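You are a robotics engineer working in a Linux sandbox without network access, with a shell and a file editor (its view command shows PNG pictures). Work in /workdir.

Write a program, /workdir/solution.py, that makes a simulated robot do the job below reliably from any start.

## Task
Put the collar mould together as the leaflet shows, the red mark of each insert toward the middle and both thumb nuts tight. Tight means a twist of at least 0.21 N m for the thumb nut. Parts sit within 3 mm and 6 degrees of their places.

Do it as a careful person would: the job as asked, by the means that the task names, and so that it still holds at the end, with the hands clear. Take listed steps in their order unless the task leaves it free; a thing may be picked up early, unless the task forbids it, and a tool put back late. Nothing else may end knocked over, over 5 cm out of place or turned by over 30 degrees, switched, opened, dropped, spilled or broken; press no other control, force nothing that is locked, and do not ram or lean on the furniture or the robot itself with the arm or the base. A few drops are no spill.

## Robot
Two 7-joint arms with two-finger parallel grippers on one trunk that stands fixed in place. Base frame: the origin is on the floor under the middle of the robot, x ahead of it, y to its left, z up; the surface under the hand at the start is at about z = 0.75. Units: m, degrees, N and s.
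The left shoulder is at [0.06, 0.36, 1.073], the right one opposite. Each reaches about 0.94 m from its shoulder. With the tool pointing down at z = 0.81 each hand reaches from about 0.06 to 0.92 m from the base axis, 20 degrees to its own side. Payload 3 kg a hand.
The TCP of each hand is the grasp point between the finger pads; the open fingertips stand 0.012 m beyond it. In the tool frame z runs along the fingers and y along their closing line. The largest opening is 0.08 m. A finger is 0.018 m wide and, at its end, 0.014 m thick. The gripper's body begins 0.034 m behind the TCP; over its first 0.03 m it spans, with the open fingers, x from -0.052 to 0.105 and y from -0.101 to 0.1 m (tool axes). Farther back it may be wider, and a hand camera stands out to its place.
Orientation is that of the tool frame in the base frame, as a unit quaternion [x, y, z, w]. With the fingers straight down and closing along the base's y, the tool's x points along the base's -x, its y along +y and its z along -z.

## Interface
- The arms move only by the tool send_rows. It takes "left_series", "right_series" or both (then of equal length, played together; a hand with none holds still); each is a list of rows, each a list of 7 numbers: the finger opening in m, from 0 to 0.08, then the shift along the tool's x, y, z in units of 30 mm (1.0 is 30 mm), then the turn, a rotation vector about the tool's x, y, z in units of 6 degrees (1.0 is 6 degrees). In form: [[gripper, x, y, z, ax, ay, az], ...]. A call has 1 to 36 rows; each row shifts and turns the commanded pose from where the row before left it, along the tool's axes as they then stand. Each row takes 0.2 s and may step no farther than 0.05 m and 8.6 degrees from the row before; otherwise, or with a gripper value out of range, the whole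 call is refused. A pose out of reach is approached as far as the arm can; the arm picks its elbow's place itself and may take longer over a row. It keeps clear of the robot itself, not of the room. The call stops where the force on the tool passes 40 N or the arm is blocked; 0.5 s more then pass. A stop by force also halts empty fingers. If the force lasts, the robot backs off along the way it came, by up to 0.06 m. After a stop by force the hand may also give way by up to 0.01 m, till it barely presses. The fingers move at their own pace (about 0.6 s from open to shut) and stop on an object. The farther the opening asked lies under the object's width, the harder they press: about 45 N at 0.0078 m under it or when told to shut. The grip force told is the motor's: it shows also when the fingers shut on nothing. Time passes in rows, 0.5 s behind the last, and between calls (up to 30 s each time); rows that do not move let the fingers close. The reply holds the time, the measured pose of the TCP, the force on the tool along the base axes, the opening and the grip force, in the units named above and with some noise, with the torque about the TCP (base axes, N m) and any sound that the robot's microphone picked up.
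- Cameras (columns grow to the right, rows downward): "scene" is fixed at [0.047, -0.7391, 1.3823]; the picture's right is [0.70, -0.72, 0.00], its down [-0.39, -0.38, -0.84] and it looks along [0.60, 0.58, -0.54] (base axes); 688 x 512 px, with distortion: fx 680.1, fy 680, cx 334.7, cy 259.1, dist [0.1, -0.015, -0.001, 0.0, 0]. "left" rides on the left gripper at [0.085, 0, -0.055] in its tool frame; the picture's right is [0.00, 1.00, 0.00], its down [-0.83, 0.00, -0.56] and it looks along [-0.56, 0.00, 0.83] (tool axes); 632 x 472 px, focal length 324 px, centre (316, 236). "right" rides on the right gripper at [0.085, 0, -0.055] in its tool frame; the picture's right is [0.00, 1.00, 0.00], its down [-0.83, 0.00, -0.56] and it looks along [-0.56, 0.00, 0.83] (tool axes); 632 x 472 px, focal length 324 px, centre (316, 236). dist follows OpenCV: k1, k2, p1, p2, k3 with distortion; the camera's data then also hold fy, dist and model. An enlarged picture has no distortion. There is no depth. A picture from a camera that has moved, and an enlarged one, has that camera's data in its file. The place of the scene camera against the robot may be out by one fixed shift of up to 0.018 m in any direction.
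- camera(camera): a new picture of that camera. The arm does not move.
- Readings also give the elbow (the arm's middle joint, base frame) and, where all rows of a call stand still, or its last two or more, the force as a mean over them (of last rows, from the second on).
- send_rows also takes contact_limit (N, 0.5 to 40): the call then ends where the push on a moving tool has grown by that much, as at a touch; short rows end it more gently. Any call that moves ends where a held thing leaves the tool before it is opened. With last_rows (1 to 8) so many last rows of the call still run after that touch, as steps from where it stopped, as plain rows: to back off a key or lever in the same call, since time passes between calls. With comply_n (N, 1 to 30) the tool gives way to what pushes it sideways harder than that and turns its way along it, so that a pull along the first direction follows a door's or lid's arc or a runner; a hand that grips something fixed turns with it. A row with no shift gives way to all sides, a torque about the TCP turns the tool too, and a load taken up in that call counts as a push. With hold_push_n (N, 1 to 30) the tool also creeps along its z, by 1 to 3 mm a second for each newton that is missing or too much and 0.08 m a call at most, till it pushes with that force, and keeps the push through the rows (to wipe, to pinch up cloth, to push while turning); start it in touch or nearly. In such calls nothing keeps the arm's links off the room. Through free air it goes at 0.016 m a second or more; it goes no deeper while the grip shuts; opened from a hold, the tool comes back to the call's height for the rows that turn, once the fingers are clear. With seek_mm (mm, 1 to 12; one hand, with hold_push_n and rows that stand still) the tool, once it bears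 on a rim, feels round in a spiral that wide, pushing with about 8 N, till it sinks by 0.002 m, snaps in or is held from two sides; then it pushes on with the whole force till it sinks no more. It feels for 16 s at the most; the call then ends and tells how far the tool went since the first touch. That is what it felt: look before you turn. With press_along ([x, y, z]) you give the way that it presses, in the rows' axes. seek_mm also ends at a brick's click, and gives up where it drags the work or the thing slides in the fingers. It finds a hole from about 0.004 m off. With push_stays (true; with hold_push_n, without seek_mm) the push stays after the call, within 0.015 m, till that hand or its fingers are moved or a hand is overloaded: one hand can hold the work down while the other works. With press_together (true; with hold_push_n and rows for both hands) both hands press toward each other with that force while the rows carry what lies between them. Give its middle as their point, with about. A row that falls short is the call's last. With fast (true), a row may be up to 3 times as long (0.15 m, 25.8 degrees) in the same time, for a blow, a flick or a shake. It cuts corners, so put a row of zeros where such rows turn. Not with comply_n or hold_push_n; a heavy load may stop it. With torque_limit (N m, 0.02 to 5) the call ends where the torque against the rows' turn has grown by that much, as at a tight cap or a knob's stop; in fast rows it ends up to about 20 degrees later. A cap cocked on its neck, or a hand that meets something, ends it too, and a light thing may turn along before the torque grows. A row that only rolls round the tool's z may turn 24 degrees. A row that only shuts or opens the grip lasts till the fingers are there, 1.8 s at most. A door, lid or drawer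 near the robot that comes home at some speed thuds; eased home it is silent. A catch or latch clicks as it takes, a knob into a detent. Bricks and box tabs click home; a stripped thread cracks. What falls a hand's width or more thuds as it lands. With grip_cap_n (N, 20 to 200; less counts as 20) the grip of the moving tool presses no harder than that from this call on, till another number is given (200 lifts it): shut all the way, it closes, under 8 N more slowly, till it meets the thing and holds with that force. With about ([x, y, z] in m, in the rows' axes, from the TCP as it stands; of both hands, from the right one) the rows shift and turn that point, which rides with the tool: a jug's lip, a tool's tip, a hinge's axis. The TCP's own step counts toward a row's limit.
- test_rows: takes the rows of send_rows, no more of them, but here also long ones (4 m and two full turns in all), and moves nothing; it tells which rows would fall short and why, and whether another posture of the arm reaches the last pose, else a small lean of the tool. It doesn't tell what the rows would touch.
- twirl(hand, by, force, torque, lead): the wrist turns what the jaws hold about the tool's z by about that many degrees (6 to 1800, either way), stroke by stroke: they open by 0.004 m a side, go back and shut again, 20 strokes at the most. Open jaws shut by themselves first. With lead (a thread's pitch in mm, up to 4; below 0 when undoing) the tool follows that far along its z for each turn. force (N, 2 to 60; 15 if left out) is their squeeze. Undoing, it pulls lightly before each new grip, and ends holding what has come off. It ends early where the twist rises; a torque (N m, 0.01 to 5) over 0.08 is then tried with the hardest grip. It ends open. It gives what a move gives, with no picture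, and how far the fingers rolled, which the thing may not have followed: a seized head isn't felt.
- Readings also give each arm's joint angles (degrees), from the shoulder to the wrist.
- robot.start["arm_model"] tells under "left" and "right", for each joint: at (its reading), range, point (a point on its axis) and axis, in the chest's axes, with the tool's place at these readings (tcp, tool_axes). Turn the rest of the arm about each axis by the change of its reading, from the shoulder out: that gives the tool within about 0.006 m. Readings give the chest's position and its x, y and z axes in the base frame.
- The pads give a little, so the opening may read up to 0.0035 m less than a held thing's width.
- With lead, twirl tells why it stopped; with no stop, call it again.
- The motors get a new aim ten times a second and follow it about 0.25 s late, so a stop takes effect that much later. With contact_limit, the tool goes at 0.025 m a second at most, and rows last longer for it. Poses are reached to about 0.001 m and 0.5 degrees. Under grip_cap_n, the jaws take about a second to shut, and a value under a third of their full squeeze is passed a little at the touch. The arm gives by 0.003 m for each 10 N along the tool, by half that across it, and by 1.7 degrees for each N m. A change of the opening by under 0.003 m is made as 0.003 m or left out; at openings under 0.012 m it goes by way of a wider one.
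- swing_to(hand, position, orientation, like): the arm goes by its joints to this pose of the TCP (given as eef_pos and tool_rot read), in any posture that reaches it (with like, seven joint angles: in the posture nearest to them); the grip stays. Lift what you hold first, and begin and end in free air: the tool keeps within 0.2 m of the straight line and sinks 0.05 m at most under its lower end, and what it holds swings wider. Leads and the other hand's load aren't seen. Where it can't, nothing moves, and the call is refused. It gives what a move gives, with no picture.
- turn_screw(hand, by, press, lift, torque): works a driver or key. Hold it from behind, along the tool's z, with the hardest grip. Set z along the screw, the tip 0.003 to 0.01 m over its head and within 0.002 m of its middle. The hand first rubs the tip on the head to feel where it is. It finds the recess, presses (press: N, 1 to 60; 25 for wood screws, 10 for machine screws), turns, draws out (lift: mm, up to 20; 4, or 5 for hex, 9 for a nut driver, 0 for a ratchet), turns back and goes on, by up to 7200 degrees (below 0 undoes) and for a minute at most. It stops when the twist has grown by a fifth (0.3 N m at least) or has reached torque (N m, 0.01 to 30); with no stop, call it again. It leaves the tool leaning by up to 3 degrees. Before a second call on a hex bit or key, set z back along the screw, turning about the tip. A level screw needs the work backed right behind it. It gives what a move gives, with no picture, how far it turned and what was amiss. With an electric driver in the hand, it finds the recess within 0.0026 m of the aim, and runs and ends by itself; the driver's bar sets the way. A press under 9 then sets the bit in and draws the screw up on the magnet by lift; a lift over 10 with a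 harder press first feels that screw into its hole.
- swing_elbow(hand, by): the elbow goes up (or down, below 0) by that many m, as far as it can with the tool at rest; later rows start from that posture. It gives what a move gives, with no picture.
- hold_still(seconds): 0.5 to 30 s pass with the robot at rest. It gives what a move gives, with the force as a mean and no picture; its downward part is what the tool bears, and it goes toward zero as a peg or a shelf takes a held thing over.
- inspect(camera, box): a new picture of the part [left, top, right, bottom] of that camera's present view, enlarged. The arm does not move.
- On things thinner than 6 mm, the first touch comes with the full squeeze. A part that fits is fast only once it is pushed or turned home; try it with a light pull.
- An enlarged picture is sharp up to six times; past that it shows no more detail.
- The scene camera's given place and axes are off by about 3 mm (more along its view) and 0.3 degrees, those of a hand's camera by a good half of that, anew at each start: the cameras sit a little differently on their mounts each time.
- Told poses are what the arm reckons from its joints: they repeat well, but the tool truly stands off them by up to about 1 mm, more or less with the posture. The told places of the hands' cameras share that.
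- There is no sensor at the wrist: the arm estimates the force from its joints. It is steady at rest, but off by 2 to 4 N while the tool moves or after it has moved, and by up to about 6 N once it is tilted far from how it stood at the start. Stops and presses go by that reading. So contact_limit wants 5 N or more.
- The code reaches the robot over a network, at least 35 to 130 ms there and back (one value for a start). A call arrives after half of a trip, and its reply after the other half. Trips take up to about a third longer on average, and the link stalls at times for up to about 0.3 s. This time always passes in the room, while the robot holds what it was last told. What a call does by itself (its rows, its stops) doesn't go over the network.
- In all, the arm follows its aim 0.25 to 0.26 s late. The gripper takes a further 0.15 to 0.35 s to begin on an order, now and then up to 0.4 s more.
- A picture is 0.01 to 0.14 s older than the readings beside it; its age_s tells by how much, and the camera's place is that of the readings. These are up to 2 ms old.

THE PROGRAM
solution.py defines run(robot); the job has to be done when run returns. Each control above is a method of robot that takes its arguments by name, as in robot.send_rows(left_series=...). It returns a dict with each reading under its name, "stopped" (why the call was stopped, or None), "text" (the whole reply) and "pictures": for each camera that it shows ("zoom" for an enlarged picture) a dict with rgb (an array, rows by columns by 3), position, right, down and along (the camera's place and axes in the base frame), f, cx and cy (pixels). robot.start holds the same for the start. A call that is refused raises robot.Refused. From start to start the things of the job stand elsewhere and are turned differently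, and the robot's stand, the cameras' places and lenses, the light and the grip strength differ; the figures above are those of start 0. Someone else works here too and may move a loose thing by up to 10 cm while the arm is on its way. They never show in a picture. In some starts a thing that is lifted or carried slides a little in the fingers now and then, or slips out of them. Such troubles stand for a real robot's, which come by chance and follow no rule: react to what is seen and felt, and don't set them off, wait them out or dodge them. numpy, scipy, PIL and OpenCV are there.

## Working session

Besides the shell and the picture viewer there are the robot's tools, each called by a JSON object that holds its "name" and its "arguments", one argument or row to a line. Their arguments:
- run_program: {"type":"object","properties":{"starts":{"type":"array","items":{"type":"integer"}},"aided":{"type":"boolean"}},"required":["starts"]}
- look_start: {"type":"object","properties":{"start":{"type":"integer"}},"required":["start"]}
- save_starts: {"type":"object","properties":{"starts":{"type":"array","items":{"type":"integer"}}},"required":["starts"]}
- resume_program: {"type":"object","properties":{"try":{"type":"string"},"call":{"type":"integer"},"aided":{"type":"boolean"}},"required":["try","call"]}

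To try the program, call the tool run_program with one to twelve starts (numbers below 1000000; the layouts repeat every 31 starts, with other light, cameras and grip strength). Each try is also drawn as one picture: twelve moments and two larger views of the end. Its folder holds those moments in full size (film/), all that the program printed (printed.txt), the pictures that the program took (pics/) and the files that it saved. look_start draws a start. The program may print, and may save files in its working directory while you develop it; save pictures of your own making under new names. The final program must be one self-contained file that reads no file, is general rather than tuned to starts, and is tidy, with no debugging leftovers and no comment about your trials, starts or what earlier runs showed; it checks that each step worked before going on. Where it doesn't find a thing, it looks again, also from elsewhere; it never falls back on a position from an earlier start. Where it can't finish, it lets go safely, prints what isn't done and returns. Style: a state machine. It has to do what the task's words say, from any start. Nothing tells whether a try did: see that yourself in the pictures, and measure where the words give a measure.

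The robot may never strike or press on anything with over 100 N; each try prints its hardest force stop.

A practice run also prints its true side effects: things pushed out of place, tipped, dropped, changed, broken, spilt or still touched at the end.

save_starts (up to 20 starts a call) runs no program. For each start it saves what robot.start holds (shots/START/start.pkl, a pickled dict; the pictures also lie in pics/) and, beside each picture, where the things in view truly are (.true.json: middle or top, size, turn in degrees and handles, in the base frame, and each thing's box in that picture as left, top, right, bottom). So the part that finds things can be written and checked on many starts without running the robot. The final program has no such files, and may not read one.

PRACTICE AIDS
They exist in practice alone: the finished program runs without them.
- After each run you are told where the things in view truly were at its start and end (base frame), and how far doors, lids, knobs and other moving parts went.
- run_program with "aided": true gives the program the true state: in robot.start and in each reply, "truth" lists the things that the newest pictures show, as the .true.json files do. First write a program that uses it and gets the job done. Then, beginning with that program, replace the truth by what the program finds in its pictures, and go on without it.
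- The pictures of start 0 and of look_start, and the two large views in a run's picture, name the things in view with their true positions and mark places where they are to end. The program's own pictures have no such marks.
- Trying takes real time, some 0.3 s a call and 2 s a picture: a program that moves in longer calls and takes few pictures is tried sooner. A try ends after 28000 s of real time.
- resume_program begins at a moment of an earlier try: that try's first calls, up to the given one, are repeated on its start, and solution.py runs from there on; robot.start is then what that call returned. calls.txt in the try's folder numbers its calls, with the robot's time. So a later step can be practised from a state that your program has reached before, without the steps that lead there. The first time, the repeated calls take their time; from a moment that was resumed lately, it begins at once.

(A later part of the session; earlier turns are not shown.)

```bash
cd /workdir; cat src/h_hand.py; cat src/a_head.py
```

```text
# ---------------------------------------------------------------- the hands

class Trouble(Exception):
    """A step did not go as it should."""


class Hand:
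    def __init__(self, robot, side):
        self.robot, self.side = robot, side
        self.mount = None
        self.grip = 80.0
        self.read(robot.start)
        self.usual_joints = self.joints

    def read(self, reply):
        position, quaternion = reply[f"{self.side}_eef_pos"], reply[f"{self.side}_tool_rot"]
        self.pose = frame(np.array(position) * 1000 - TABLE_ORIGIN, Rotation.from_quat(quaternion).as_matrix())
        self.opening = reply[f"{self.side}_opening"] * 1000
        self.elbow = np.array(reply[f"{self.side}_elbow"]) * 1000 - TABLE_ORIGIN
        self.joints = list(reply[f"{self.side}_joint angles"])
        return reply["stopped"]

    def wound(self, pose):
        """A tool pose's yaw, counted within the range of the wrist."""
        middle = wrist_middle(self.side, pose[:3, 3])
        return middle + wrap(yaw_of(pose) - middle)

    def between(self, start, end, step=45.0, angle=8.3):
        """Tool poses on the straight way from one pose to another."""
        yaws = np.array([self.wound(start), self.wound(end)])
        lean = turn(-UP * yaws[0]) @ start[:3, :3]
        change = turn_vector(lean.T @ turn(-UP * yaws[1]) @ end[:3, :3])
        shift = end[:3, 3] - start[:3, 3]
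        count = int(max(np.linalg.norm(shift) / step, (np.ptp(yaws) + np.linalg.norm(change)) / angle)) + 1
        return [frame(start[:3, 3] + share * shift,
                      turn(UP * (yaws[0] + share * (yaws[1] - yaws[0]))) @ lean @ turn(share * change))
                for share in np.arange(1, count + 1) / count]

    def row(self, shift=(0, 0, 0), rotation=(0, 0, 0)):
        return [float(value) for value in (self.grip / 1000, *np.divide(shift, 30), *np.divide(rotation, 6))]

    def rows(self, poses, step=45.0, angle=8.3, start=None):
        rows, last = [], self.pose if start is None else start
        for pose in poses:
            for point in self.between(last, pose, step, angle):
                change, last = inverse(last) @ point, point
                rows.append(self.row(change[:3, 3], turn_vector(change[:3, :3])))
        return rows

    def send(self, rows, **options):
        """Plays rows and tells why they were stopped, if they were."""
        for first in range(0, len(rows), 36):
            stopped = self.read(self.robot.send_rows(**{f"{self.side}_series": rows[first:first + 36]}, **options))
            if stopped:
                return stopped
        return None

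    def move(self, *poses, step=45.0, angle=8.3, **options):
        """Goes through these poses, which are expected to be free."""
        stopped = self.send(self.rows(poses, step, angle), **options)
        miss = inverse(self.pose) @ poses[-1]
        if stopped:
            raise Trouble(f"the {self.side} hand did not get through: {stopped}")
        if np.linalg.norm(miss[:3, 3]) > 6 or np.linalg.norm(turn_vector(miss[:3, :3])) > 4:
            raise Trouble(f"the {self.side} hand fell short")

    def lift(self, height, step=12.0):
        if self.send(self.rows([at(z=height) @ self.pose], step)):
            raise Trouble(f"the {self.side} hand does not come free")

    def ease(self, commanded):
        """Takes the commanded pose back to where the hand is, if a load has kept the two a little apart."""
        if span(self.pose[:3, 3], commanded[:3, 3]) < 10:
            self.send(self.rows([self.pose], start=commanded))

    def reaches(self, poses, step=300.0, angle=60.0):
        reply = self.robot.test_rows(**{f"{self.side}_series": self.rows(poses, step, angle)[:36]})
        return f"{self.side} hand would fall short" not in reply

        self.grip = opening
        return self.send([self.row()])

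    def roll(self, angle, step=23.9):
        """Rows that turn the tool about its own axis; above 0 they tighten a thread."""
        count = int(abs(angle) / step) + 1
        return [self.row(rotation=(0, 0, angle / count))] * count

    def raise_elbow(self):
        """Brings the elbow back above the arm when it has swung to the side."""
        out = unit((self.pose[:3, 3] - SHOULDERS[self.side])[:2])
        x, y, _ = self.elbow - SHOULDERS[self.side]
        if not -110 < (out[0] * y - out[1] * x) * np.sign(SHOULDERS[self.side][1]) < 45:
            self.read(self.robot.swing_elbow(hand=self.side, by=0.2))

    def unwind(self):
        """Rises and swings the arm into its usual posture, out of one in which the wrist would turn over."""
        self.send(self.rows([at(z=max(0, 250 - self.pose[2, 3])) @ self.pose], 25))
        rest = at(-80) @ resting_tool(self.side)
        self.read(self.robot.swing_to(hand=self.side, position=list((rest[:3, 3] + TABLE_ORIGIN) / 1000),
                                      orientation=list(Rotation.from_matrix(rest[:3, :3]).as_quat()),
                                      like=self.usual_joints))

    def route(self, goal, relief, load):
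        """The lowest way over the things on the table to a pose above the goal."""
        options = []
        for limit in max(self.pose[0, 3], goal[0, 3]) - np.array([0, 50, 100, 150, 220, 300]):
            corners = [self.pose, *(at(x=min(0, limit - pose[0, 3])) @ pose for pose in (self.pose, goal)), goal]
            legs = [self.between(a, b, 15, 6) for a, b in zip(corners, corners[1:])]
            way = np.array([self.pose] + sum(legs, []))
            needed = way[:, 2, 3] + relief.headroom(way, self.opening if len(load) else self.grip, load)
            corners = [at(z=max(0, needed.max() - pose[2, 3])) @ pose for pose in corners]
            way[:, 2, 3] = np.maximum(way[:, 2, 3], needed.max())
            cost = 3 * needed.max() + 15 * len(way) + 2000 * np.isinf(strain(self.side, way)).mean()
            corners += [at(z=max(0, needed[-1] - goal[2, 3])) @ goal]
            options.append((cost, corners))
        return min(options, key=lambda option: option[0])[1]

    def travel(self, goal, relief, load=np.zeros((0, 3))):
        """Rises, crosses the table and comes down to the goal, or to where it is still clear above it."""
        wrist_roll, wrist_bend = self.joints[4:6]
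        if wrist_bend < 25 and abs(wrist_roll) > 20 and not self.reaches(self.route(goal, relief, load), 43, 8):
            self.unwind()
        raised, *corners, end = self.route(goal, relief, load)
        if raised[2, 3] > self.pose[2, 3] + 2:
            self.move(raised, step=25)
        kept = [pose for pose, after in zip(corners, corners[1:]) if min(span(pose[:3, 3], after[:3, 3]),
                                                                         span(pose[:3, 3], raised[:3, 3])) > 1]
        stations = [self.pose, *kept, corners[-1]]
        way = sum((self.between(a, b, 43, 8) for a, b in zip(stations, stations[1:])), [])
        for stretch in np.array_split(way, len(way) // 8 + 1):
            self.raise_elbow()
            self.move(*stretch)
        if end[2, 3] < corners[-1][2, 3] - 2:
            self.move(end, step=25)
        self.raise_elbow()

    def pause(self, seconds):
        self.read(self.robot.hold_still(seconds=seconds))

    def look(self):
        self.pause(0.5)
        reply = self.robot.camera(camera=self.side)
        return View(reply["pictures"][self.side], self.pose, self.opening, self.mount)

    def look_closely(self, point, radius):
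        """A whole picture and an enlarged one of the surroundings of a point."""
        view = self.look()
        half = np.clip(radius / view.pixel_size(point), 40, 200) * view.size / view.size[1]
        middle = np.clip(view.project(point), half, view.size - half)
        reply = self.robot.inspect(camera=self.side, box=[int(value) for value in (*middle - half, *middle + half)])
        return [view, View(reply["pictures"]["zoom"], self.pose, self.opening, view.mount)]
"""Puts the collar mould together with two arms, guided by the hand cameras.

Lengths are in millimetres and angles in degrees. The world frame is the robot's base
frame with z = 0 on the table. A pose is a 4 x 4 matrix.
"""
import itertools
from dataclasses import dataclass, replace
from functools import cached_property, lru_cache, partial

import cv2
import numpy as np
from scipy.spatial import ConvexHull
from scipy.spatial.distance import cdist
from scipy.spatial.transform import Rotation

TABLE_ORIGIN = np.array([0.0, 0.0, 750.0])
UP = np.array([0.0, 0.0, 1.0])


# ---------------------------------------------------------------- poses

def turn(vector):
    """Rotation matrix of a rotation vector given in degrees."""
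    return Rotation.from_rotvec(np.radians(vector)).as_matrix()


def turn_vector(matrix):
    return np.degrees(Rotation.from_matrix(matrix).as_rotvec())


def frame(position, rotation=np.eye(3)):
    result = np.eye(4)
    result[:3, :3], result[:3, 3] = rotation, position
    return result


def at(x=0.0, y=0.0, z=0.0, yaw=0.0):
    c, s = np.cos(np.radians(yaw)), np.sin(np.radians(yaw))
    return np.array([[c, -s, 0, x], [s, c, 0, y], [0, 0, 1, z], [0, 0, 0, 1.0]])


def apply(pose, points):
    return np.asarray(points, float) @ pose[:3, :3].T + pose[:3, 3]


def inverse(pose):
    return frame(-pose[:3, :3].T @ pose[:3, 3], pose[:3, :3].T)


def yaw_of(pose):
    return np.degrees(np.arctan2(-pose[0, 1], pose[1, 1]))


def tilt_of(pose):
    return np.degrees(np.arccos(np.clip(pose[2, 2], -1, 1)))


def wrap(angle, period=360.0):
    return (angle + period / 2) % period - period / 2


def heading(angle):
    return np.array([np.cos(np.radians(angle)), np.sin(np.radians(angle)), 0.0])


def span(a, b):
    """Distance along the table between two points."""
    return float(np.hypot(a[0] - b[0], a[1] - b[1]))


def unit(vectors):
    return vectors / (np.linalg.norm(vectors, axis=-1, keepdims=True) + 1e-9)
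```

```bash
cd /workdir; cat src/e_search.py; cat src/f_room.py
```

```text
# ---------------------------------------------------------------- finding things

def cells_between(low, high, size):
    xs, ys = (np.arange(a, b, size) for a, b in zip(low, high))
    return np.stack(np.meshgrid(xs, ys, [0.0], indexing="ij"), -1)[:, :, 0]


CELL = 2.5
CORNER = np.array([150.0, -700.0])
CELLS = cells_between(CORNER, (1100, 700), CELL)
REACH = 950.0           # x beyond which no hand gets hold of anything


class Search:
    """Looks for things, cell by cell, in pictures taken from high above the table."""

    def __init__(self, views, cells=CELLS):
        self.views, self.cells = views, cells
        self.cell = span(cells[0, 0], cells[0, 1])
        self.free = [~view.mask(view.cover, grown=5) for view in views]
        self.things = []
        self.bounds = np.array([cells[0, 0], cells[-1, -1]])

    def keep_to_table(self):
        """Narrows the search to the top of the table on which the things found so far stand."""
        layers = [sample(np.dstack([view.tints["table"] & free, free]).astype(np.float32), view.project(self.cells))
                  for view, free in zip(self.views, self.free)]
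        plain, seen = np.moveaxis(sum(layers), 2, 0)
        taken = Relief(self.things).height(self.cells, 8) > 0
        top = cv2.erode(((plain > 0.75 * np.maximum(seen, 0.5)) | taken).astype(np.uint8), np.ones((9, 9)))
        patches = cv2.connectedComponents(top)[1]
        cells = self.cells[patches == patches[taken].max()]
        self.bounds = np.array([cells.min(0) - 12, cells.max(0) + 12])

    def peaks(self, values, count, apart):
        """The highest cells of a map, with their values."""
        values = values * ((self.cells >= self.bounds[0]) & (self.cells <= self.bounds[1])).all(2)
        for _ in range(count):
            cell = np.unravel_index(values.argmax(), values.shape)
            yield cell, values[cell]
            values[np.linalg.norm(self.cells - self.cells[cell], axis=2) < max(20, apart)] = 0

    def note(self, thing):
        self.things.append(thing)
        for view, free in zip(self.views, self.free):
            covered = view.mask(thing.shape, thing.pose, grown=2)
            free &= ~(covered & ~view.tints["black"] if thing.kind is BLOCK else covered)

    def chart(self, kind, levels):
        """These levels from above: the direction of their edges in two layers, and the kind's tint in a third."""
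        total, seen = 0.0, 0.0
        for (view, free), z in itertools.product(zip(self.views, self.free), levels):
            pixels = view.project(self.cells + UP * z)
            layers = sample(np.dstack([view.rgb, view.tints[kind.tint]]).astype(np.float32), pixels)
            valid = sample(free.astype(np.float32), pixels) > 0.9
            tone = np.log(layers[..., :3] + 20)
            dx, dy = cv2.Sobel(tone, -1, 0, 1, scale=1 / 8), cv2.Sobel(tone, -1, 1, 0, scale=1 / 8)
            energy = (dx * dx + dy * dy).sum(2) + 0.04 ** 2
            edges = np.dstack([(dx * dx - dy * dy).sum(2), (2 * dx * dy).sum(2)]) / energy[..., None]
            edges *= cv2.erode(valid.astype(np.float32), np.ones((3, 3)))[..., None]
            total, seen = total + np.dstack([edges, (layers[..., 3] - 0.5) * valid]), seen + valid
        return (total / np.maximum(seen, len(levels))[..., None]).astype(np.float32)

    def likeness(self, kind):
        """For each cell, how well the kind's top face matches there, and at which yaw."""
        radius = np.linalg.norm(kind.face, axis=1).max()
        small = radius < 10
        half = int(radius / self.cell) + (6 if small else 2)
        levels = (5, 20, 36) if kind is GUIDE_PIN else (kind.top,)
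        chart = np.pad(self.chart(kind, levels), ((half, half), (half, half), (0, 0)))
        on_top = np.abs(kind.shape.points[:, 2] - kind.top) < 0.5
        yaws = [0] if small or not kind.period else np.arange(0, kind.period, 500 / (half * self.cell))
        maps = []
        for yaw in yaws:
            pattern = np.zeros((2 * half + 1, 2 * half + 1, 3), np.float32)
            face = np.zeros(pattern.shape[:2], np.uint8)
            outline = apply(at(yaw=yaw), lifted(kind.face, 0))[:, 1::-1] / self.cell + half
            cv2.fillConvexPoly(face, np.round(outline).astype(np.int32), 1)
            if small:
                around = 1 - cv2.dilate(face, np.ones((7, 7), np.uint8))
                pattern[..., 2] = face / face.sum() - around / around.sum()
            else:
                pattern[..., 2] = face / face.sum() * (0.1 if kind.tint == "steel" else 0.6)
                cells = np.round(apply(at(yaw=yaw), kind.shape.points[on_top]) / self.cell).astype(int) + half
                x, y, _ = apply(at(yaw=yaw), kind.shape.tangents[on_top]).T
                normals = np.column_stack([y * y - x * x, -2 * x * y, 0 * x])
                np.add.at(pattern, (cells[:, 0], cells[:, 1]), normals / len(x))
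            maps.append(cv2.matchTemplate(chart, pattern, cv2.TM_CCORR))
        return np.max(maps, 0), np.array(yaws)[np.argmax(maps, 0)]

    def tinted(self, kind, pose):
        """The share of the top face that has the kind's tint."""
        points = apply(pose, lifted(np.vstack([kind.face * share for share in (0.6, 0.75, 0.9)]), kind.top))
        hits = [sample(np.dstack([view.tints[kind.tint] & free, free]).astype(np.float32), view.project(points))
                for view, free in zip(self.views, self.free)]
        tinted, seen = np.vstack(hits).sum(0)
        return tinted / max(seen, len(points) / 2)

    def settle(self, kind, shape, guess):
        """Fits a shape near a guess. Returns the pose and the share of its edges found."""
        shape = among(shape, guess, self.things)
        view = max(self.views, key=lambda v: len(v.edges(shape, guess)[0]) / v.pixel_size(guess[:3, 3]))
        if kind is LEAFLET:
            guesses = [guess @ at(*PRINTED_BUSH, 0, yaw) @ at(*np.negative(PRINTED_BUSH)) for yaw in range(-24, 25, 3)]
            guess = max(guesses, key=lambda pose: view.edginess(*view.edges(shape, pose)[1:])[0].sum())
        pose = shifted_best([view], shape, turned(guess, small_turns(kind, 1)), grid(2 if kind is CORE_PIN else 5, 1))
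        pose, share = fit(self.views, shape, pose, resting(kind), 3)
        pose = at(*pose[:2, 3], guess[2, 3], yaw_of(pose))
        return toward_mark(self.views, pose)[0] if kind is INSERT else pose, share

    def free_holes(self):
        """The poses of core pins in those holes of the pin block in which no other thing stands."""
        poses = [block.pose @ at(side * x, 0, 4) for block in of_kind(self.things, BLOCK) for side in (-1, 1) for x in CORE_HOLES]
        return [pose for pose in poses if all(span(pose[:3, 3], thing.place) > 12 for thing in self.things)]

    def guesses(self, kind, count):
        """Likely poses for upright things of a kind. A core pin is too faint to stand out by itself."""
        if kind is CORE_PIN:
            return
        likeness, yaws = self.likeness(kind)
        offset = at(yaw=-90) @ at(*np.negative(PRINTED_BUSH)) if kind is LEAFLET else np.eye(4)
        for cell, value in self.peaks(likeness, count + (6 if kind is LEAFLET else 3), np.ptp(kind.face[:, 1])):
            if value > 0.3:
                yield at(*self.cells[cell], yaws[cell]) @ offset, value

    def leads(self, kind, floor, where):
        """Points among these cells at which a part may lie anyhow on that floor, each with its likeness."""
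        level = floor + min(kind.width / 2, kind.top * 0.7)

        def matching(face, period):
            outline = replace(kind, shape=Shape().loop(face, level, 1), face=face, top=level, period=period)
            return self.likeness(outline)[0]

        if kind in PINS:
            short, endless = (matching(rectangle(length, kind.width - 5), 180) for length in (38, 100))
            likeness = 1.5 * (short - endless)
        else:
            likeness = matching(kind.face, 180) if kind is PLATE else matching(ring(0.47 * kind.width), 0)
        peaks = self.peaks(likeness * where, 4, kind.width)
        return [(value, self.cells[cell] + UP * level) for cell, value in peaks if value > 0.15]

    def find(self, kind, count, shape, earlier=(), phantoms=()):
        """Finds up to that many upright things of a kind, trying their earlier poses too."""
        found = []
        for guess, likeness in [*self.guesses(kind, count), *((pose, 0.5) for pose in earlier)] if count else ():
            if kind is BASE and earlier and guess[:3, 0] @ earlier[0][:3, 0] < 0:
                guess = guess @ at(yaw=180)
            pose, share = self.settle(kind, shape, guess)
            if any(span(phantom.place, pose[:3, 3]) < 25 for phantom in of_kind(phantoms, kind)):
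                continue
            if share > kind.doubt and (kind in (LEAFLET, CORE_PIN) or self.tinted(kind, pose) > 0.6):
                found.append((share + likeness, Thing(kind, pose, shape)))
        for _, thing in sorted(found, key=lambda entry: -entry[0]):
            same = of_kind(self.things, kind)
            if len(same) < count and all(span(thing.place, other.place) > kind.width for other in same):
                self.note(thing)


def resting(kind):
    """How far a fit may shift and turn a thing that stands on the table."""
    return 2, 2, 0.6, 0.1, 0.1, 3 if kind.period else 0


def small_turns(kind, count):
    """Turns about the vertical that move a thing's rim by a few millimetres each."""
    step = 150 / np.linalg.norm(kind.face, axis=1).max()
    return [UP * step * k for k in range(-count, count + 1)] if kind.period and kind is not LEAFLET else [UP * 0]


def leads(search, things, kind):
    """Likely points for a part that no longer stands upright on the table, each with its likeness."""
    cells = cells_between(search.bounds[0, :2], np.minimum(search.bounds[1, :2], REACH), 1.25)
    heights = Relief(things).height(cells, 1)
    table, tops = Search(search.views, cells), Search(search.views, cells)
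    for thing in things:
        table.note(thing)
    found = table.leads(kind, 0, True)
    for floor in FLOORS[1:]:
        where = np.abs(heights - floor) < 1.5
        found += tops.leads(kind, floor, where) if where.any() else []
    return found


def locate(views, thing, others):
    """The pose of a thing that is about where it was, and the share of its edges found."""
    kind, shape = thing.kind, among(thing.shape, thing.pose, others)
    if not thing.toppled:
        pose = shifted_best(views[:1], shape, turned(thing.pose, small_turns(kind, 2)), grid(7, 0.7))
        return fit(views, shape, pose, resting(kind) if tilt_of(thing.pose) < 1 else (2, 2, 1, 1, 1, 3), 2)
    poses = turned(thing.pose, np.arange(-6, 7, 1.5)[:, None] * UP, kind.middle)
    pose = shifted_best(views[-1:], shape, poses, grid(6, 0.3), sharp=kind in PINS)
    return fit(views, shape, pose, (1, 1, 0.5, 1, 1, 2), 0.8 if kind in PINS else 1.5)


def attitudes(kind, leaning):
    """Groups of rotations in which a part can rest on a flat floor or, if leaning, against something."""
    if kind is PLATE:
        slopes = itertools.product((0, 8, -8, 16, -16), (0, 15, -15, 30, -30, 45, -45)) if leaning else [(0, 0)]
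        return [[turn(UP * yaw) @ turn([0, pitch, 0]) @ turn([roll, 0, 0]) for yaw in np.arange(0, 180, 2.5)]
                for pitch, roll in slopes]
    groups = []
    for tilt in range(0, kind.tilts[-1] + 1, 15) if leaning else kind.tilts:
        count = max(1, round(np.sin(np.radians(tilt)) * (48 if kind in PINS else 30)))
        groups.append([turn(UP * 360 * step / count) @ turn([0, tilt, 0]) @ turn(UP * spin)
                       for step in range(count) for spin in range(0, kind.period or 1, 10)])
    return groups


def rough_poses(view, kind, point, floors, radius):
    """The poses near a point at which a part's edges and tint meet a picture best, by attitude and by floor."""
    reach, pad, options = int(radius / view.pixel_size(point) / 2), 200, []
    layers = np.array([*view.edge_layers(12), view.tints[kind.tint]], np.float32)[:, ::2, ::2]
    windows = np.lib.stride_tricks.sliding_window_view(np.pad(layers, ((0, 0), (pad, pad), (pad, pad))),
                                                       (2 * reach + 1,) * 2, (1, 2))
    middle = view.project(point)
    for group in attitudes(kind, floors[-1] > 0):
        best = {}
        for rotation in group:
            pose = frame(point - rotation @ kind.middle, rotation)
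            _, pixels, normals = view.edges(kind.shape, pose, covered=False)
            every = len(pixels) // 70 + 1
            layer = np.round(np.arctan2(normals[::every, 1], normals[::every, 0]) * 12 / np.pi).astype(int) % 12
            offsets = np.vstack([pixels[::every] - middle, 0.8 * (pixels[::2 * every] - middle)])
            layer = np.append(layer, np.full(len(offsets) - len(layer), 12))
            for floor in floors if len(layer) > 20 else ():
                level = floor + apply(grounded(kind, rotation), kind.middle)[2]
                scale = (view.eye[2] - point[2]) / (view.eye[2] - level)
                u, v = np.clip(np.round((middle + scale * offsets) / 2).astype(int) + pad - reach,
                               0, np.array(windows.shape[2:0:-1]) - 1).T
                merits = windows[layer, v, u].mean(0)
                if merits.max() > best.get(floor, [0])[0]:
                    shift = 2 * (np.array(np.unravel_index(merits.argmax(), merits.shape))[::-1] - reach)
                    place = view.on_level(middle + shift, level)
                    best[floor] = merits.max(), frame(place - rotation @ kind.middle, rotation)
        options += best.values()
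    return [pose for _, pose in sorted(options, key=lambda option: -option[0])[:20]]


def rough_pin_poses(views, kind, point, floors, radius):
    """The poses near a point at which a pin meets, in every picture, a bar of its length that is shaded lengthwise."""
    levels = np.arange(floors[0] + kind.width / 2, floors[-1] + 22, 2.5)
    places = ((point * [1, 1, 0] + grid(radius, 1.5))[:, None] + UP * levels[:, None]).reshape(-1, 3)
    rotations = sum(attitudes(kind, floors[-1] > 0), [])
    merits = np.full((len(rotations), len(places)), np.inf, np.float32)
    for view in views:
        width, pixels = int(0.8 * kind.width / view.pixel_size(point)), view.project(places)
        layers = [cv2.blur(layer + view.tints[kind.tint] / 2, (width, width)) for layer in view.edge_layers(24)]
        for row, rotation in zip(merits, rotations):
            du, dv = view.project(point + rotation[:, 2]) - view.project(point)
            layer = layers[round(np.arctan2(du, -dv) * 24 / np.pi) % 24]
            bar = sum(weight * cv2.warpAffine(layer, np.float32([[1, 0, way * du], [0, 1, way * dv]]), layer.shape[::-1])
                      for way, weight in zip((-26, -15, -5, 5, 15, 26), (-1, 1, 1, 1, 1, -1)))
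            np.minimum(row, sample(bar.astype(np.float32), pixels), out=row)
    for row, rotation in zip(merits, rotations):
        lowest = apply(grounded(kind, rotation), kind.middle)[2]
        row[(places[:, 2] < floors[0] + lowest - 2) | (places[:, 2] > floors[-1] + lowest + 3)] = 0
    for _ in range(16):
        row, column = np.unravel_index(merits.argmax(), merits.shape)
        yield frame(places[column] - rotations[row] @ kind.middle, rotations[row])
        alike = np.abs(np.array(rotations)[:, :, 2] @ rotations[row][:, 2]) > 0.98
        merits[np.ix_(alike, np.linalg.norm(places - places[column], axis=1) < 7)] = 0


def fitted_poses(views, kind, point, others):
    """Poses in which a part may lie near a point."""
    radius, reach = (60, 16) if kind is PLATE else (29, 3)
    heights = np.minimum(Relief(others).height(point + grid(radius + 10, CELL), 0), FLOORS[-1])
    floors = [floor for floor in PERCHES if heights.min() - 15 < floor <= heights.max() + reach * heights.any()]
    slack = 4 * (floors[-1] > 0)
    leeway = (2, 2, 0.6 + slack / 3, 2 + slack, 2 + slack, 6)
    if kind in PINS:
        for pose in rough_pin_poses(views[::3], kind, point, floors, radius):
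            shape, across = among(kind.shape, pose, others), pose[:3, :3].T
            poses = turned(pose, grid(5, 5) @ across, kind.middle)
            pose = shifted_best(views[1:3], shape, poses, grid(3.6, 0.6) @ across, sharp=True)
            pose = fit(views, shape, pose, leeway, 1.2)[0]
            pose = shifted_best(views[1:3], shape, [pose], np.arange(-9, 9.1, 0.5)[:, None] * pose[:3, 2])
            yield fit(views, among(kind.shape, pose, others), pose, leeway, 1.5)[0]
        return
    for pose in rough_poses(views[0], kind, point, floors, radius):
        shape, sight = among(kind.shape, pose, others), unit(apply(pose, kind.middle) - views[0].eye)
        pose = shifted_best(views[-1:], shape, [pose], np.arange(-slack, slack + 1)[:, None] * sight)
        yield fit(views, shape, fit(views, shape, pose, leeway, 3)[0], leeway, 2)[0]


def locate_part(views, kind, point, others):
    """The pose of a part that lies anyhow near a point; None if there is none.

    The views are a whole and an enlarged one from one place, then an enlarged and a whole one from another.
    """
    relief, best, best_merit = Relief(others), None, 0.0
    for pose in fitted_poses(views, kind, point, others):
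        middle, foot = apply(pose, kind.middle), apply(pose, kind.shape.corners())[:, 2].min()
        borne = -4 < foot < relief.height(apply(pose, kind.shape.points), 1).max() + 4
        shares = [agreement(view, among(kind.shape, pose, others), pose) for view in views]
        share = min(np.mean(shares[:2]), np.mean(shares[-2:]))
        if share < {CORE_PIN: 0.42, GUIDE_PIN: 0.48, PLATE: 0.5}.get(kind, 0.58) or not borne or middle[2] < relief.height(middle, 0) - 8:
            continue
        if kind is CORE_PIN and share < 0.6 and min(gleam(view, pose) for view in views[1:3]) < 0.15:
            continue
        overlap = np.mean([tint_overlap(view, kind, pose, others) for view in views[::3]])
        merit = share + overlap / 2 + 0.04 * (settled(kind, pose) is not pose)
        if overlap > 0.5 and merit > best_merit:
            best, best_merit = pose, merit
    return best


def gleam(view, pose):
    """By how much a core pin at this pose is brighter along its back than along its sides, as polished steel is."""
    middle, axis = apply(pose, CORE_PIN.middle), pose[:3, 2]
    across = np.linspace(-3.8, 3.8, 13)[:, None] * unit(np.cross(axis, middle - view.eye))
    points = middle + np.linspace(-15, 15, 16)[:, None, None] * axis + across
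    tones = np.log(sample(view.rgb, view.project(points)).mean(-1) + 10)
    return np.percentile(tones - np.linspace(tones[:, 0], tones[:, -1], 13).T, 30, axis=0).max()


def tint_overlap(view, kind, pose, others):
    """How well a part at this pose covers the pixels around it that have its tint and belong to nothing else."""
    tinted, own = view.tints[kind.tint], view.mask(kind.shape, pose)
    known = np.any([view.mask(other.shape, other.pose, 1) for other in others], 0)
    stray = tinted & ~known & view.mask(kind.shape, pose, 14) & (kind.tint != "steel")
    return (own & tinted).sum() / max(1, (own | stray).sum())


def locate_held(views, kind, hold):
    """The pose, in the tool's frame, of a thing between the fingers, or None if it cannot be made out."""
    tool = views[0].tool
    axes, leeway = tool[:3, :3], np.array([2, 0.4, 1, 0.7, 3, 1.0 if kind.period else 0])
    best, best_share = fit(views, kind.shape, tool @ hold, leeway, 3, axes)
    best_merit = best_share + 0.06
    slides = grid(16, 1)[:, [0, 2, 1]] @ axes.T
    spins = small_turns(kind, 4) if kind is INSERT else [UP * 0]
    swings = [axes[:, 1] * angle for angle in range(-30, 31, 2 if kind is PLATE else 5)]
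    for turns, doubt in ((spins, 0.8), (swings, 0.7)):
        if best_share < doubt:
            pose = shifted_best(views[-1:], kind.shape, turned(tool @ hold, turns), slides)
            for _ in range(3):
                pose, share = fit(views, kind.shape, pose, leeway * (3, 1, 6, 1, 2, 3), 2, axes)
            merit = share - 0.008 * tilt_of(inverse(tool @ hold) @ pose)
            if merit > best_merit:
                best, best_share, best_merit = pose, share, merit
    return inverse(tool) @ best if best_share > 0.7 * kind.doubt + 0.05 else None


# ---------------------------------------------------------------- reach and clearance

SHOULDERS = {"left": np.array([60.0, 360.0, 323.0]), "right": np.array([60.0, -360.0, 323.0])}
FINGERTIP = 12.0
PITCHES = np.array([0, 10, -10, 20, -20, 29, -29, 37, -37, -44])


def tool_at(position, yaw=0.0, pitch=0.0):
    """A tool pose with the fingers down; a pitch above 0 points them away from the camera's side."""
    return frame(position, turn(UP * yaw) @ turn([0, -pitch, 0]) @ np.diag([-1.0, 1.0, -1.0]))


def resting_tool(side):
    return tool_at([600, 290 * np.sign(SHOULDERS[side][1]), 380])


def wrist_middle(side, positions):
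    """The tool's yaw at these positions when the last joint is in the middle of its range."""
    out = positions - SHOULDERS[side]
    return np.degrees(np.arctan2(out[..., 1], out[..., 0])) + (-45 if side == "left" else 45)


def strain(side, tools):
    """How near each tool pose is to the arm's limits: 0 at ease, infinite beyond them."""
    positions, axes = tools[..., :3, 3], tools[..., :3, 2]
    cost = 0.0
    for lift in (0, 50):
        out = positions + UP * lift - 207 * axes - SHOULDERS[side]
        along = (out * axes).sum(-1)
        stretch = np.hypot(np.sqrt((out * out).sum(-1) - along ** 2) - 88, along)
        cost += np.where((stretch > 711) | (stretch < 275), np.inf, (np.maximum(np.abs(stretch - 500) - 170, 0) / 32) ** 2)
    yaws = np.degrees(np.arctan2(-tools[..., 0, 1], tools[..., 1, 1]))
    twist = np.abs(wrap(yaws - wrist_middle(side, positions)))
    return cost + np.where(twist > 155, np.inf, np.maximum(twist - 115, 0) / 30 + twist / 1000)


@lru_cache(None)
def hand_outline(opening):
    """Points on the fingers and points on the gripper's body, in the tool's frame."""
    rows = [*itertools.product((0, 7, 14), (FINGERTIP, 3, -5)), (10, -14), (21, -14), (14, -26), (28, -26)]
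    tips = [(x, side * (opening / 2 + y), z) for x in (-9, 0, 9) for side in (-1, 1) for y, z in rows]
    body = [(x * share, y, z) for x, z in ((24, -35), (32, -70), (32, -102)) for share in (-1, 0, 1)
            for y in np.linspace(-102, 102, 13)]
    body += [(-52, y, -46) for y in range(-60, 61, 15)]
    camera = [(x, y, z) for x, z in ((45, -65), (62, -50), (78, -34), (95, -38), (106, -55)) for y in (-18, 0, 18)]
    wrist = [(x, y, z) for x, y in ring(52, sides=12) for z in (-120, -180, -250)]
    return np.array(tips), np.array(body + camera + wrist, float)


class Relief:
    """The height of the things on the table, cell by cell, widened by several margins."""

    def __init__(self, things):
        height = np.zeros(CELLS.shape[:2], np.float32)
        for thing in things:
            for corners, planes in thing.shape.solids:
                cells = np.round((apply(thing.pose, corners)[:, 1::-1] - CORNER[::-1]) / CELL).astype(np.int32)
                under = cv2.fillConvexPoly(np.zeros(height.shape, np.uint8), cv2.convexHull(cells), 1) > 0
                roofs = planes @ inverse(thing.pose)
                roofs = roofs[roofs[:, 2] > 0.1]
                tops = (-(CELLS[under] @ roofs[:, :3].T + roofs[:, 3]) / roofs[:, 2]).min(1)
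                height[under] = np.maximum(height[under], tops)
        self.maps = {cells: cv2.dilate(height, cv2.getStructuringElement(cv2.MORPH_ELLIPSE, (2 * cells + 1,) * 2))
                     for cells in (0, 1, 3, 8)}

    def height(self, points, margin):
        cells = np.clip(np.round((points[..., :2] - CORNER) / CELL).astype(int), 0, np.array(CELLS.shape[:2]) - 1)
        return self.maps[margin][cells[..., 0], cells[..., 1]]

    def lift(self, tools, points, margin):
        """How far each tool pose has to rise for these points of the tool to be clear."""
        points = np.einsum("nij,kj->nki", tools[:, :3, :3], points) + tools[:, None, :3, 3]
        return (self.height(points, margin) - points[..., 2]).max(1)

    def crowding(self, tools, opening, margin=1):
        """How near the open hand comes to things at each pose: 0 if clear, infinite if it touches."""
        tips, body = hand_outline(round(opening))
        touches = (self.lift(tools, tips, margin) > 0.5) | (self.lift(tools, body, 3) > -1)
        return np.where(touches, np.inf, 0.5 * (self.lift(tools, tips, 3) > 0.5) + (self.lift(tools, body, 8) > -6))

    def headroom(self, tools, opening, load):
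        """How far each tool pose has to rise for the hand and the points of its load to travel freely."""
        tips, body = hand_outline(round(opening))
        low = np.vstack([tips, load])
        over_pins = PIN_HEIGHT - (tools[:, 2, :3] @ low.T).min(1) - tools[:, 2, 3]
        return np.max([self.lift(tools, low, 8), self.lift(tools, body, 3), over_pins], 0) + 12
```

```bash
cd /workdir; cat dev/z_dev.py; cat dev/lg.sh; cat dev/sm.sh; W=260 dev/lg.sh runs/038_start72 2>&1 | head -80
```

```text
# ---- development instrumentation
import pickle, traceback
_SH = []; _LOG = open('log.txt', 'w'); _T = {'t': 0, 'state': '', 'truth': []}
def _log(*a): print(*a, file=_LOG, flush=True)
np.set_printoptions(precision=1, suppress=True, linewidth=200)
def _p(P): return '(%.1f %.1f %.1f y%.1f t%.1f)' % (*P[:3, 3], yaw_of(P), min(tilt_of(P), 180 - tilt_of(P))) if P is not None else 'None'
_print = print
def print(*a, **k):
    _print(*a, **k)
    if 'file' not in k: _print('PRINT', *a, file=_LOG, flush=True)
class _Spy:
    def __init__(s, r): s.r = r; s.start = r.start; s.Refused = r.Refused; s.n = 0; s.side = 'left'
    def __getattr__(s, name):
        def call(**k):
            r = getattr(s.r, name)(**k); s.n += 1; _T['t'] = r.get('time', _T['t']); _T['n'] = s.n
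            if r.get('truth'): _T['truth'] = r['truth']
            side = k.get('hand') or k.get('camera') or ('left' if 'left_series' in k else 'right' if 'right_series' in k else s.side); s.side = side
            opt = {a: b for a, b in k.items() if not a.endswith('series') and a not in ('hand', 'camera', 'box', 'press_along')}
            ex = {a: r[a] for a in r if not a.startswith(("left", "right", "chest", "stopped")) and a not in ('stopped', 'text', 'time', 'truth', 'pictures')}
            if name in ('camera', 'inspect'): return r
            if name == 'test_rows':
                if ex: _log('  #%d test' % s.n, ex)
                return r
            P = frame(np.array(r[side + '_eef_pos']) * 1000 - TABLE_ORIGIN, Rotation.from_quat(r[side + '_tool_rot']).as_matrix())
            _log('  #%d %.1f %s %s%d %s %s o%.1f g%.0f F%s T%.2f el%s' % (s.n, r['time'], side[0], name[:5], len(k.get(side + '_series', [])), opt or '', _p(P), r[side + '_opening'] * 1000, r[side + '_grasp_force'], np.round(r[side + '_ft_force']).astype(int), r[side + '_torque'][2], np.round(np.array(r[side + '_elbow']) * 1000 - TABLE_ORIGIN).astype(int)), ('j%s' % np.round(r[side + '_joint angles'][4:]).astype(int)) if r[side + '_joint angles'][5] < 25 else '', r['stopped'] or '', *[b for a, b in r.items() if 'out of reach' in a and name != 'swing_elbow'], ex or '')
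            return r
        return call
_vinit = View.__init__
def _vi(self, picture, tool, opening, mount=None):
    _vinit(self, picture, tool, opening, mount); self.idx = len(_SH)
    _SH.append((_T['state'], {k: picture[k] for k in ('rgb', 'position', 'right', 'down', 'along', 'f', 'cx', 'cy')}, tool, opening, mount, _T['truth']))
View.__init__ = _vi
_fit = fit
def fit(views, shape, pose, *a, **k):
    r = _fit(views, shape, pose, *a, **k)
    if _T['state'] != 'survey' and not _T.get('quiet'):
        _log('    fit v%s n%d' % ([v.idx for v in views], len(shape.points)), _p(r[0]), 'moved', r[0][:3, 3] - pose[:3, 3], 'share %.2f' % r[1])
    return r
_mark = toward_mark
def toward_mark(views, pose):
    r = _mark(views, pose)
    if _T['state'] != 'survey': _log('    mark %.0f plain %.2f' % (yaw_of(r[0]), r[1]))
    return r
_CASES = []
def _near(kind, point):
    ts = [t for t in _T['truth'] if t['name'] == kind.name]
    if not ts: return ''
    t = min(ts, key=lambda t: np.linalg.norm(np.array(t['centre']) * 1000 - TABLE_ORIGIN - point))
    return 'truth off %s tilt %s' % (np.array(t['centre']) * 1000 - TABLE_ORIGIN - point, t['tilt'])
_lp = locate_part
def locate_part(views, kind, point, others):
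    _T['quiet'] = True
    try: r = _lp(views, kind, point, others)
    finally: _T['quiet'] = False
    _CASES.append(([v.idx for v in views], kind.name, point, [(o.kind.name, o.pose) for o in others], [(s.kind.name, s.offset) for s in _T['job'].seats if s.filled], r))
    m = point if r is None else apply(r, kind.middle)
    _log('    PART case %d' % (len(_CASES) - 1), kind.name, 'None at' if r is None else 'tilt %.0f bearing %.0f at' % (tilt_of(r), bearing(r)), m, 'in base', apply(inverse(_T['job'].base.pose), m), _near(kind, m))
    return r
def _wrap(name):
    f = getattr(Job, name)
    def g(self):
        _T['state'] = name; _T['job'] = self; _T['nth'] = 0; _log('%s t=%.0f call %s' % (name.upper(), _T['t'], _T.get('n')))
        try: r = f(self)
        except Trouble: raise
        except Exception: _print('EXC', traceback.format_exc()[-700:]); _log(traceback.format_exc()); raise
        if name == 'survey':
            _log('  things', ' '.join('%s(%.0f %.0f y%.0f)' % (t.kind.name[:4], *t.place[:2], yaw_of(t.pose)) for t in self.things)); _log('  leads', [(l[0].name[:4], l[1], bool(l[2])) for l in self.leads]) if self.leads else 0
        if name == 'choose' and r == self.approach:
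            l = self.leg; _log('  leg', l.thing.kind.name, l.side, 'cost %.1f' % l.cost, 'grasp', _p(l.grasp), 'goal', _p(l.goal), 'seat' if l.seat else 'table')
        if name == 'aim': _log('  hold', self.hold[:3, 3], 'axis', np.degrees(self.hold[:2, 2]), 'target', _p(self.target), 'tool', _p(self.target @ inverse(self.hold)))
        return r
    g.__name__ = name; setattr(Job, name, g)
for _n in 'survey hunt choose approach shove grasp drag carry aim lower release note check take_nut run_down tighten recover finish'.split():
    if hasattr(Job, _n): _wrap(_n)
_run = run
def run(robot):
    try: _run(_Spy(robot))
    except Exception: _print(traceback.format_exc()[-900:]); _log(traceback.format_exc())
    finally: pickle.dump(_SH, open('sh.pkl', 'wb')); pickle.dump(_CASES, open('cases.pkl', 'wb')); _print('t=%.0f' % _T['t'])
_stroke = Job.stroke
def _st(self, angle, step, **options):
    r = _stroke(self, angle, step, **options)
    ts = [t for t in _T['truth'] if t['name'] == 'thumb nut']
    if ts:
        t = min(ts, key=lambda t: span(np.array(t['centre']) * 1000, self.hand.pose[:3, 3]))
        _log('    STROKE %d turned %.0f stop %d nut yaw %s z %s' % (angle, r[0], r[1], t['yaw'], t['centre'][2]))
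    return r
Job.stroke = _st
#!/bin/bash
# lg.sh run [from] [to]
sed -E 's/ \{"(left|right) joints allow[^}]*\}//; s/\{.seconds.: 0.5\} //; s/; the commanded pose is now the measured one//' /workdir/runs/$1*/log.txt | sed -n "${2:-1},${3:-\$}p" | cut -c1-${W:-170}
#!/bin/bash
# sm.sh run [from] [to]
grep -n "PART\|TRUE\|DROP\|  leg \|PRINT\|^SURVEY" /workdir/runs/$1/log.txt | sed -E 's/ +/ /g; s/\[ /[/g; s/; the commanded pose is now the measured one//; s/([0-9])\.[0-9]?([] )])/\1\2/g' | sed -n "${2:-1},${3:-\$}p" | cut -c1-${W:-150}
sed: can't read /workdir/runs/runs/038_start72*/log.txt: No such file or directory
```

```bash
cd /workdir; W=220 dev/sm.sh 038_start72 | head -30; grep -n "^CHOOSE" runs/038_start72/log.txt | head; ls runs/038_start72; cat runs/038_start72/printed.txt | head -20
```

```text
1:SURVEY t=0 call None
16: leg mould base right cost 1 grasp (806 -40 48 y5 t20) goal (724 -9 0 y67 t0) table
32:SURVEY t=41 call 26
49: leg cavity insert left cost 2 grasp (831 323 28 y-13 t0) goal (712 -40 16 y69 t0) seat
84:PRINT the cavity insert is in its place
207:PRINT not done: placing a cavity insert, placing a core pin, placing a core pin, placing a guide pin, placing a guide pin, placing a cover plate, placing a sprue bush, placing a thumb nut, placing a thumb nut, tighte
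12:CHOOSE t=14 call 12
45:CHOOSE t=57 call 40
85:CHOOSE t=98 call 67
86:CHOOSE t=98 call 68
87:CHOOSE t=98 call 69
88:CHOOSE t=98 call 70
89:CHOOSE t=98 call 71
90:CHOOSE t=98 call 72
91:CHOOSE t=98 call 73
92:CHOOSE t=98 call 74
calls.txt
cases.pkl
film
film.png
log.txt
pics
printed.txt
sh.pkl
solution.py
the cavity insert is in its place
not done: placing a cavity insert, placing a core pin, placing a core pin, placing a guide pin, placing a guide pin, placing a cover plate, placing a sprue bush, placing a thumb nut, placing a thumb nut, tightening a thumb nut, tightening a thumb nut
t=1000
```

```bash
cd /workdir; W=240 dev/lg.sh 038_start72 1 90; sed -n 66,72p runs/038_start72/calls.txt | cut -c1-1500
```

```text
SURVEY t=0 call None
  #1 1.2 l send_3  (500.0 159.6 325.4 y0.1 t19.7) o80.1 g0 F[ 2 -1 -2] T-0.06 el[136 330 639]   
  #2 2.2 l hold_0 (500.0 159.7 325.3 y0.1 t19.9) o80.1 g0 F[ 2 -1 -2] T-0.08 el[137 330 639]   
  #4 4.2 r send_4  (499.2 -159.9 325.7 y0.0 t19.8) o80.1 g0 F[ 0  0 -1] T-0.03 el[ 136 -330  639]   
  #5 5.2 r hold_0 (499.6 -160.0 325.2 y-0.1 t19.8) o80.1 g0 F[ 0  0 -1] T-0.02 el[ 137 -330  639]   
  #7 9.1 l send_6  (720.6 290.3 324.1 y0.1 t8.4) o80.1 g0 F[ 0 -1 -1] T-0.08 el[274 335 569]   
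  #8 10.2 l hold_0 (720.2 290.0 323.8 y0.1 t8.1) o80.1 g0 F[ 0 -1 -1] T-0.10 el[273 335 569]   
  #10 12.8 r send_7  (720.9 -339.9 324.4 y0.1 t8.4) o80.1 g0 F[1 0 0] T-0.19 el[ 272 -356  571]   
  #11 13.9 r hold_0 (720.7 -339.7 324.0 y0.1 t8.1) o80.1 g0 F[ 2  0 -2] T-0.19 el[ 272 -356  572]   
  things moul(798 57 y95) pin (812 -219 y96) leaf(909 85 y-86) cove(646 269 y88) cavi(951 416 y97) cavi(832 324 y-13) thum(664 57 y-0) thum(655 -181 y-0) spru(637 -256 y-0) guid(745 -352 y-0) guid(833 -91 y0) core(808 -173 y96) core(805 -13
HUNT t=14 call 12
CHOOSE t=14 call 12
  #13 24.6 l send_4  (599.6 290.6 379.9 y-0.2 t0.4) o80.1 g0 F[ 0 -1 -1] T-0.10 el[126 352 643]   
  #14 test {'every row is in reach': ''}
  #15 test {'every row is in reach': ''}
  leg mould base right cost 1.9 grasp (806.4 -40.7 48.4 y5.3 t20.0) goal (724.8 -9.8 0.0 y67.5 t0.0) table
APPROACH t=25 call 15
  #16 26.4 r send_5  (767.7 -173.4 206.9 y3.2 t7.6) o30.3 g0 F[2 0 0] T0.12 el[ 302 -303  535]   
  #17 27.8 r send_4  (807.1 -42.1 113.8 y5.3 t19.9) o30.3 g0 F[1 0 0] T-0.11 el[ 339 -239  442]   
  #18 28.8 r hold_0 (807.1 -41.9 113.3 y5.3 t20.0) o30.3 g0 F[1 1 0] T-0.12 el[ 339 -239  443]   
    fit v[8] n522 (797.7 57.0 -0.9 y96.1 t0.1) moved [ 1.1 -0.2 -0.9] share 0.86
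GRASP t=29 call 19
  #20 30.3 r send_4  (808.2 -40.3 62.6 y5.8 t19.8) o30.3 g0 F[1 2 1] T-0.21 el[ 348 -234  410]   
  #21 31.7 r send_4 {'contact_limit': 9} (807.4 -41.3 46.9 y6.2 t20.0) o30.3 g0 F[1 1 0] T-0.05 el[ 351 -234  402]   
  #22 32.9 r send_1  (807.2 -40.8 46.9 y6.2 t20.1) o17.9 g36 F[1 3 0] T-0.07 el[ 351 -234  402]   
DRAG t=33 call 22
  #23 37.0 r send_18  (688.9 -97.5 47.7 y-21.3 t20.7) o17.9 g37 F[ 8  9 -1] T-0.18 el[ 285 -204  501] j[-12  19  61]  
  #24 37.8 r send_1  (688.9 -97.5 47.7 y-21.5 t20.6) o17.9 g36 F[ 3  3 -1] T-0.25 el[ 285 -204  501] j[-12  19  61]  
RELEASE t=38 call 24
  #25 38.9 r send_1  (688.9 -97.6 47.7 y-21.4 t21.0) o29.8 g0 F[ 2  2 -1] T-0.16 el[ 284 -202  501] j[-12  18  61]  
  #26 40.7 r send_6  (688.7 -98.0 113.9 y-21.4 t21.0) o29.8 g0 F[ 2  1 -1] T0.00 el[ 261 -219  538] j[-12  24  60]  
SURVEY t=41 call 26
  #27 42.2 r send_4  (645.1 -195.0 246.8 y-10.6 t10.6) o29.8 g0 F[ 2  1 -1] T-0.01 el[ 190 -310  618]   
  #28 43.6 r send_4  (600.4 -289.6 380.9 y0.1 t0.2) o29.8 g0 F[ 1  1 -1] T-0.05 el[ 128 -355  642]   
  #29 45.7 l send_4  (679.8 161.6 325.6 y0.2 t8.4) o80.1 g0 F[ 0  0 -2] T-0.07 el[254 306 580]   
  #30 46.7 l hold_0 (679.7 161.6 325.6 y0.2 t8.4) o80.1 g0 F[ 0  0 -2] T-0.09 el[254 305 580]   
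  #32 48.2 r send_4  (680.1 -159.6 324.5 y-0.2 t8.4) o80.1 g0 F[0 1 0] T0.00 el[ 250 -288  579]   
  #33 49.3 r hold_0 (680.0 -159.9 323.6 y-0.3 t8.3) o80.1 g0 F[ 0  2 -1] T0.02 el[ 249 -288  579]   
  #35 52.9 l send_3  (686.8 287.2 323.8 y-0.4 t7.7) o80.1 g0 F[2 0 0] T-0.06 el[241 339 594]   
  #36 54.0 l hold_0 (686.8 287.2 323.9 y-0.5 t7.7) o80.1 g0 F[2 0 0] T-0.07 el[241 339 594]   
  #38 55.6 r send_5  (686.3 -339.7 325.4 y-0.0 t8.3) o80.1 g0 F[ 1  2 -1] T-0.07 el[ 240 -337  595]   
  #39 56.7 r hold_0 (686.6 -340.1 325.2 y-0.1 t8.3) o80.1 g0 F[0 2 0] T-0.08 el[ 240 -337  595]   
  things moul(726 -7 y69) pin (811 -219 y95) leaf(911 83 y-87) cove(646 269 y88) cavi(951 415 y97) cavi(832 324 y-13) thum(663 57 y0) thum(654 -180 y-0) spru(636 -256 y-0) guid(744 -353 y0) guid(834 -92 y-0) core(808 -174 y96) core(805 -135
HUNT t=57 call 40
CHOOSE t=57 call 40
  #41 71.2 r send_3  (599.8 -289.5 379.1 y0.2 t0.4) o80.1 g0 F[ 1  1 -1] T0.05 el[ 127 -354  643]   
  #42 test {'every row is in reach': ''}
  #43 test {'every row is in reach': ''}
  leg cavity insert left cost 2.3 grasp (831.9 323.6 28.0 y-13.3 t0.0) goal (712.7 -40.9 16.0 y69.3 t0.0) seat
APPROACH t=71 call 43
  #44 73.3 l send_7  (830.8 324.3 73.4 y-13.0 t0.4) o60.0 g0 F[ 1 -1  0] T0.03 el[374 348 411]   
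  #45 74.4 l hold_0 (830.7 324.4 72.6 y-13.0 t0.2) o60.0 g0 F[ 0 -1  0] T-0.06 el[374 347 412]   
    fit v[13, 14] n390 (832.6 323.9 -0.1 y-14.4 t0.0) moved [ 0.  -0.4 -0.1] share 0.91
    mark -14 plain 0.76
GRASP t=74 call 47
  #48 76.5 l send_3  (832.4 325.3 42.9 y-14.4 t0.2) o60.0 g0 F[ 1 -1 -1] T-0.10 el[379 347 392]   
  #49 77.9 l send_4 {'contact_limit': 9} (832.9 323.6 28.7 y-14.4 t0.3) o60.0 g0 F[ 0  0 -2] T0.01 el[381 347 383]   
  #50 79.6 l send_1  (833.0 323.6 28.8 y-14.4 t0.3) o43.9 g36 F[ 0  0 -2] T0.05 el[381 347 383]   
CARRY t=80 call 50
  #51 81.0 l send_4  (831.7 323.6 108.1 y-14.4 t0.4) o43.9 g36 F[ 0 -2 -5] T0.14 el[368 348 430]   
  #52 82.7 l send_6  (767.8 124.8 107.8 y30.9 t0.6) o43.9 g36 F[-1 -1 -4] T-0.18 el[335 255 464]   
  #53 84.6 l send_6  (713.7 -41.1 110.6 y69.4 t0.4) o43.9 g36 F[ 1  0 -3] T0.05 el[310 184 438]   
  #54 85.5 l send_2  (712.8 -41.6 81.9 y69.3 t0.2) o43.9 g36 F[ 0 -1 -3] T0.14 el[313 180 425]   
AIM t=86 call 54
  #55 86.6 l hold_0 (712.8 -41.5 82.2 y69.3 t0.2) o43.9 g36 F[ 0 -1 -4] T0.11 el[313 181 425]   
    fit v[15, 16] n390 (712.7 -41.9 53.5 y69.7 t0.6) moved [-0.2 -0.4 -0.5] share 0.93
    fit v[15] n522 (726.3 -6.5 -0.6 y68.8 t0.1) moved [ 0.8 -0.3 -0.6] share 0.89
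  hold [ 0.4  0.1 28.7] axis [-0.7 -0.1] target (713.2 -40.3 15.5 y68.8 t0.0) tool (713.3 -40.3 44.1 y68.4 t0.7)
LOWER t=87 call 57
  #58 87.6 l send_1  (712.8 -39.9 68.6 y68.8 t0.7) o43.9 g36 F[ 0 -1 -3] T-0.04 el[315 179 416]   
  #59 88.3 l send_1  (713.7 -40.4 61.6 y68.2 t0.7) o43.9 g36 F[ 0  0 -4] T-0.02 el[316 179 413]   
  #60 89.7 l send_6 {'contact_limit': 8} (713.9 -39.9 57.5 y68.4 t0.7) o43.9 g36 F[-2  0 -4] T0.02 el[317 178 411]  stopped in row 4 (left hand): the force on the tool changed by as much as was asked; the commanded pose now lies on the row'
  #61 91.6 l send_7 {'hold_push_n': 10} (713.9 -39.9 57.4 y68.5 t0.8) o43.9 g37 F[-8  4  8] T0.15 el[317 178 410]   
  #62 94.2 l send_7 {'hold_push_n': 10, 'seek_mm': 3} (713.4 -39.5 44.7 y68.5 t0.6) o43.9 g36 F[-1 -1 -1] T0.02 el[319 178 403]  stopped in row 7 (left hand): it sank and bears again, or is held from two sides {'the left tool went since the
RELEASE t=94 call 62
  #63 95.1 l send_1  (713.5 -39.6 44.9 y68.5 t0.6) o59.8 g0 F[-1 -1  0] T0.06 el[319 178 403]   
  #64 96.5 l send_4  (713.7 -39.6 90.5 y68.4 t0.8) o59.8 g0 F[-1 -1 -3] T-0.10 el[312 181 428]   
CHECK t=96 call 64
  #65 97.5 l hold_0 (713.9 -39.6 90.4 y68.5 t0.8) o59.8 g0 F[-1 -1 -3] T-0.08 el[312 181 428]   
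    fit v[17] n522 (726.2 -6.2 -0.4 y68.9 t0.0) moved [-0.1  0.3 -0.4] share 0.92
    fit v[17, 18] n390 (713.1 -40.5 16.8 y68.6 t0.9) moved [-0.1 -0.4  1.2] share 0.96
    fit v[17, 18] n390 (713.1 -40.5 16.8 y68.6 t0.9) moved [-0.1 -0.4  0.2] share 0.96
    mark 69 plain 0.86
PRINT the cavity insert is in its place
CHOOSE t=98 call 67
CHOOSE t=98 call 68
CHOOSE t=98 call 69
CHOOSE t=98 call 70
CHOOSE t=98 call 71
CHOOSE t=98 call 72
66 97.6 s camera
67 97.7 s inspect
68 103.5 s test_rows
69 109.5 s test_rows
70 115.6 s test_rows
71 121.1 s test_rows
72 126.9 s test_rows
```

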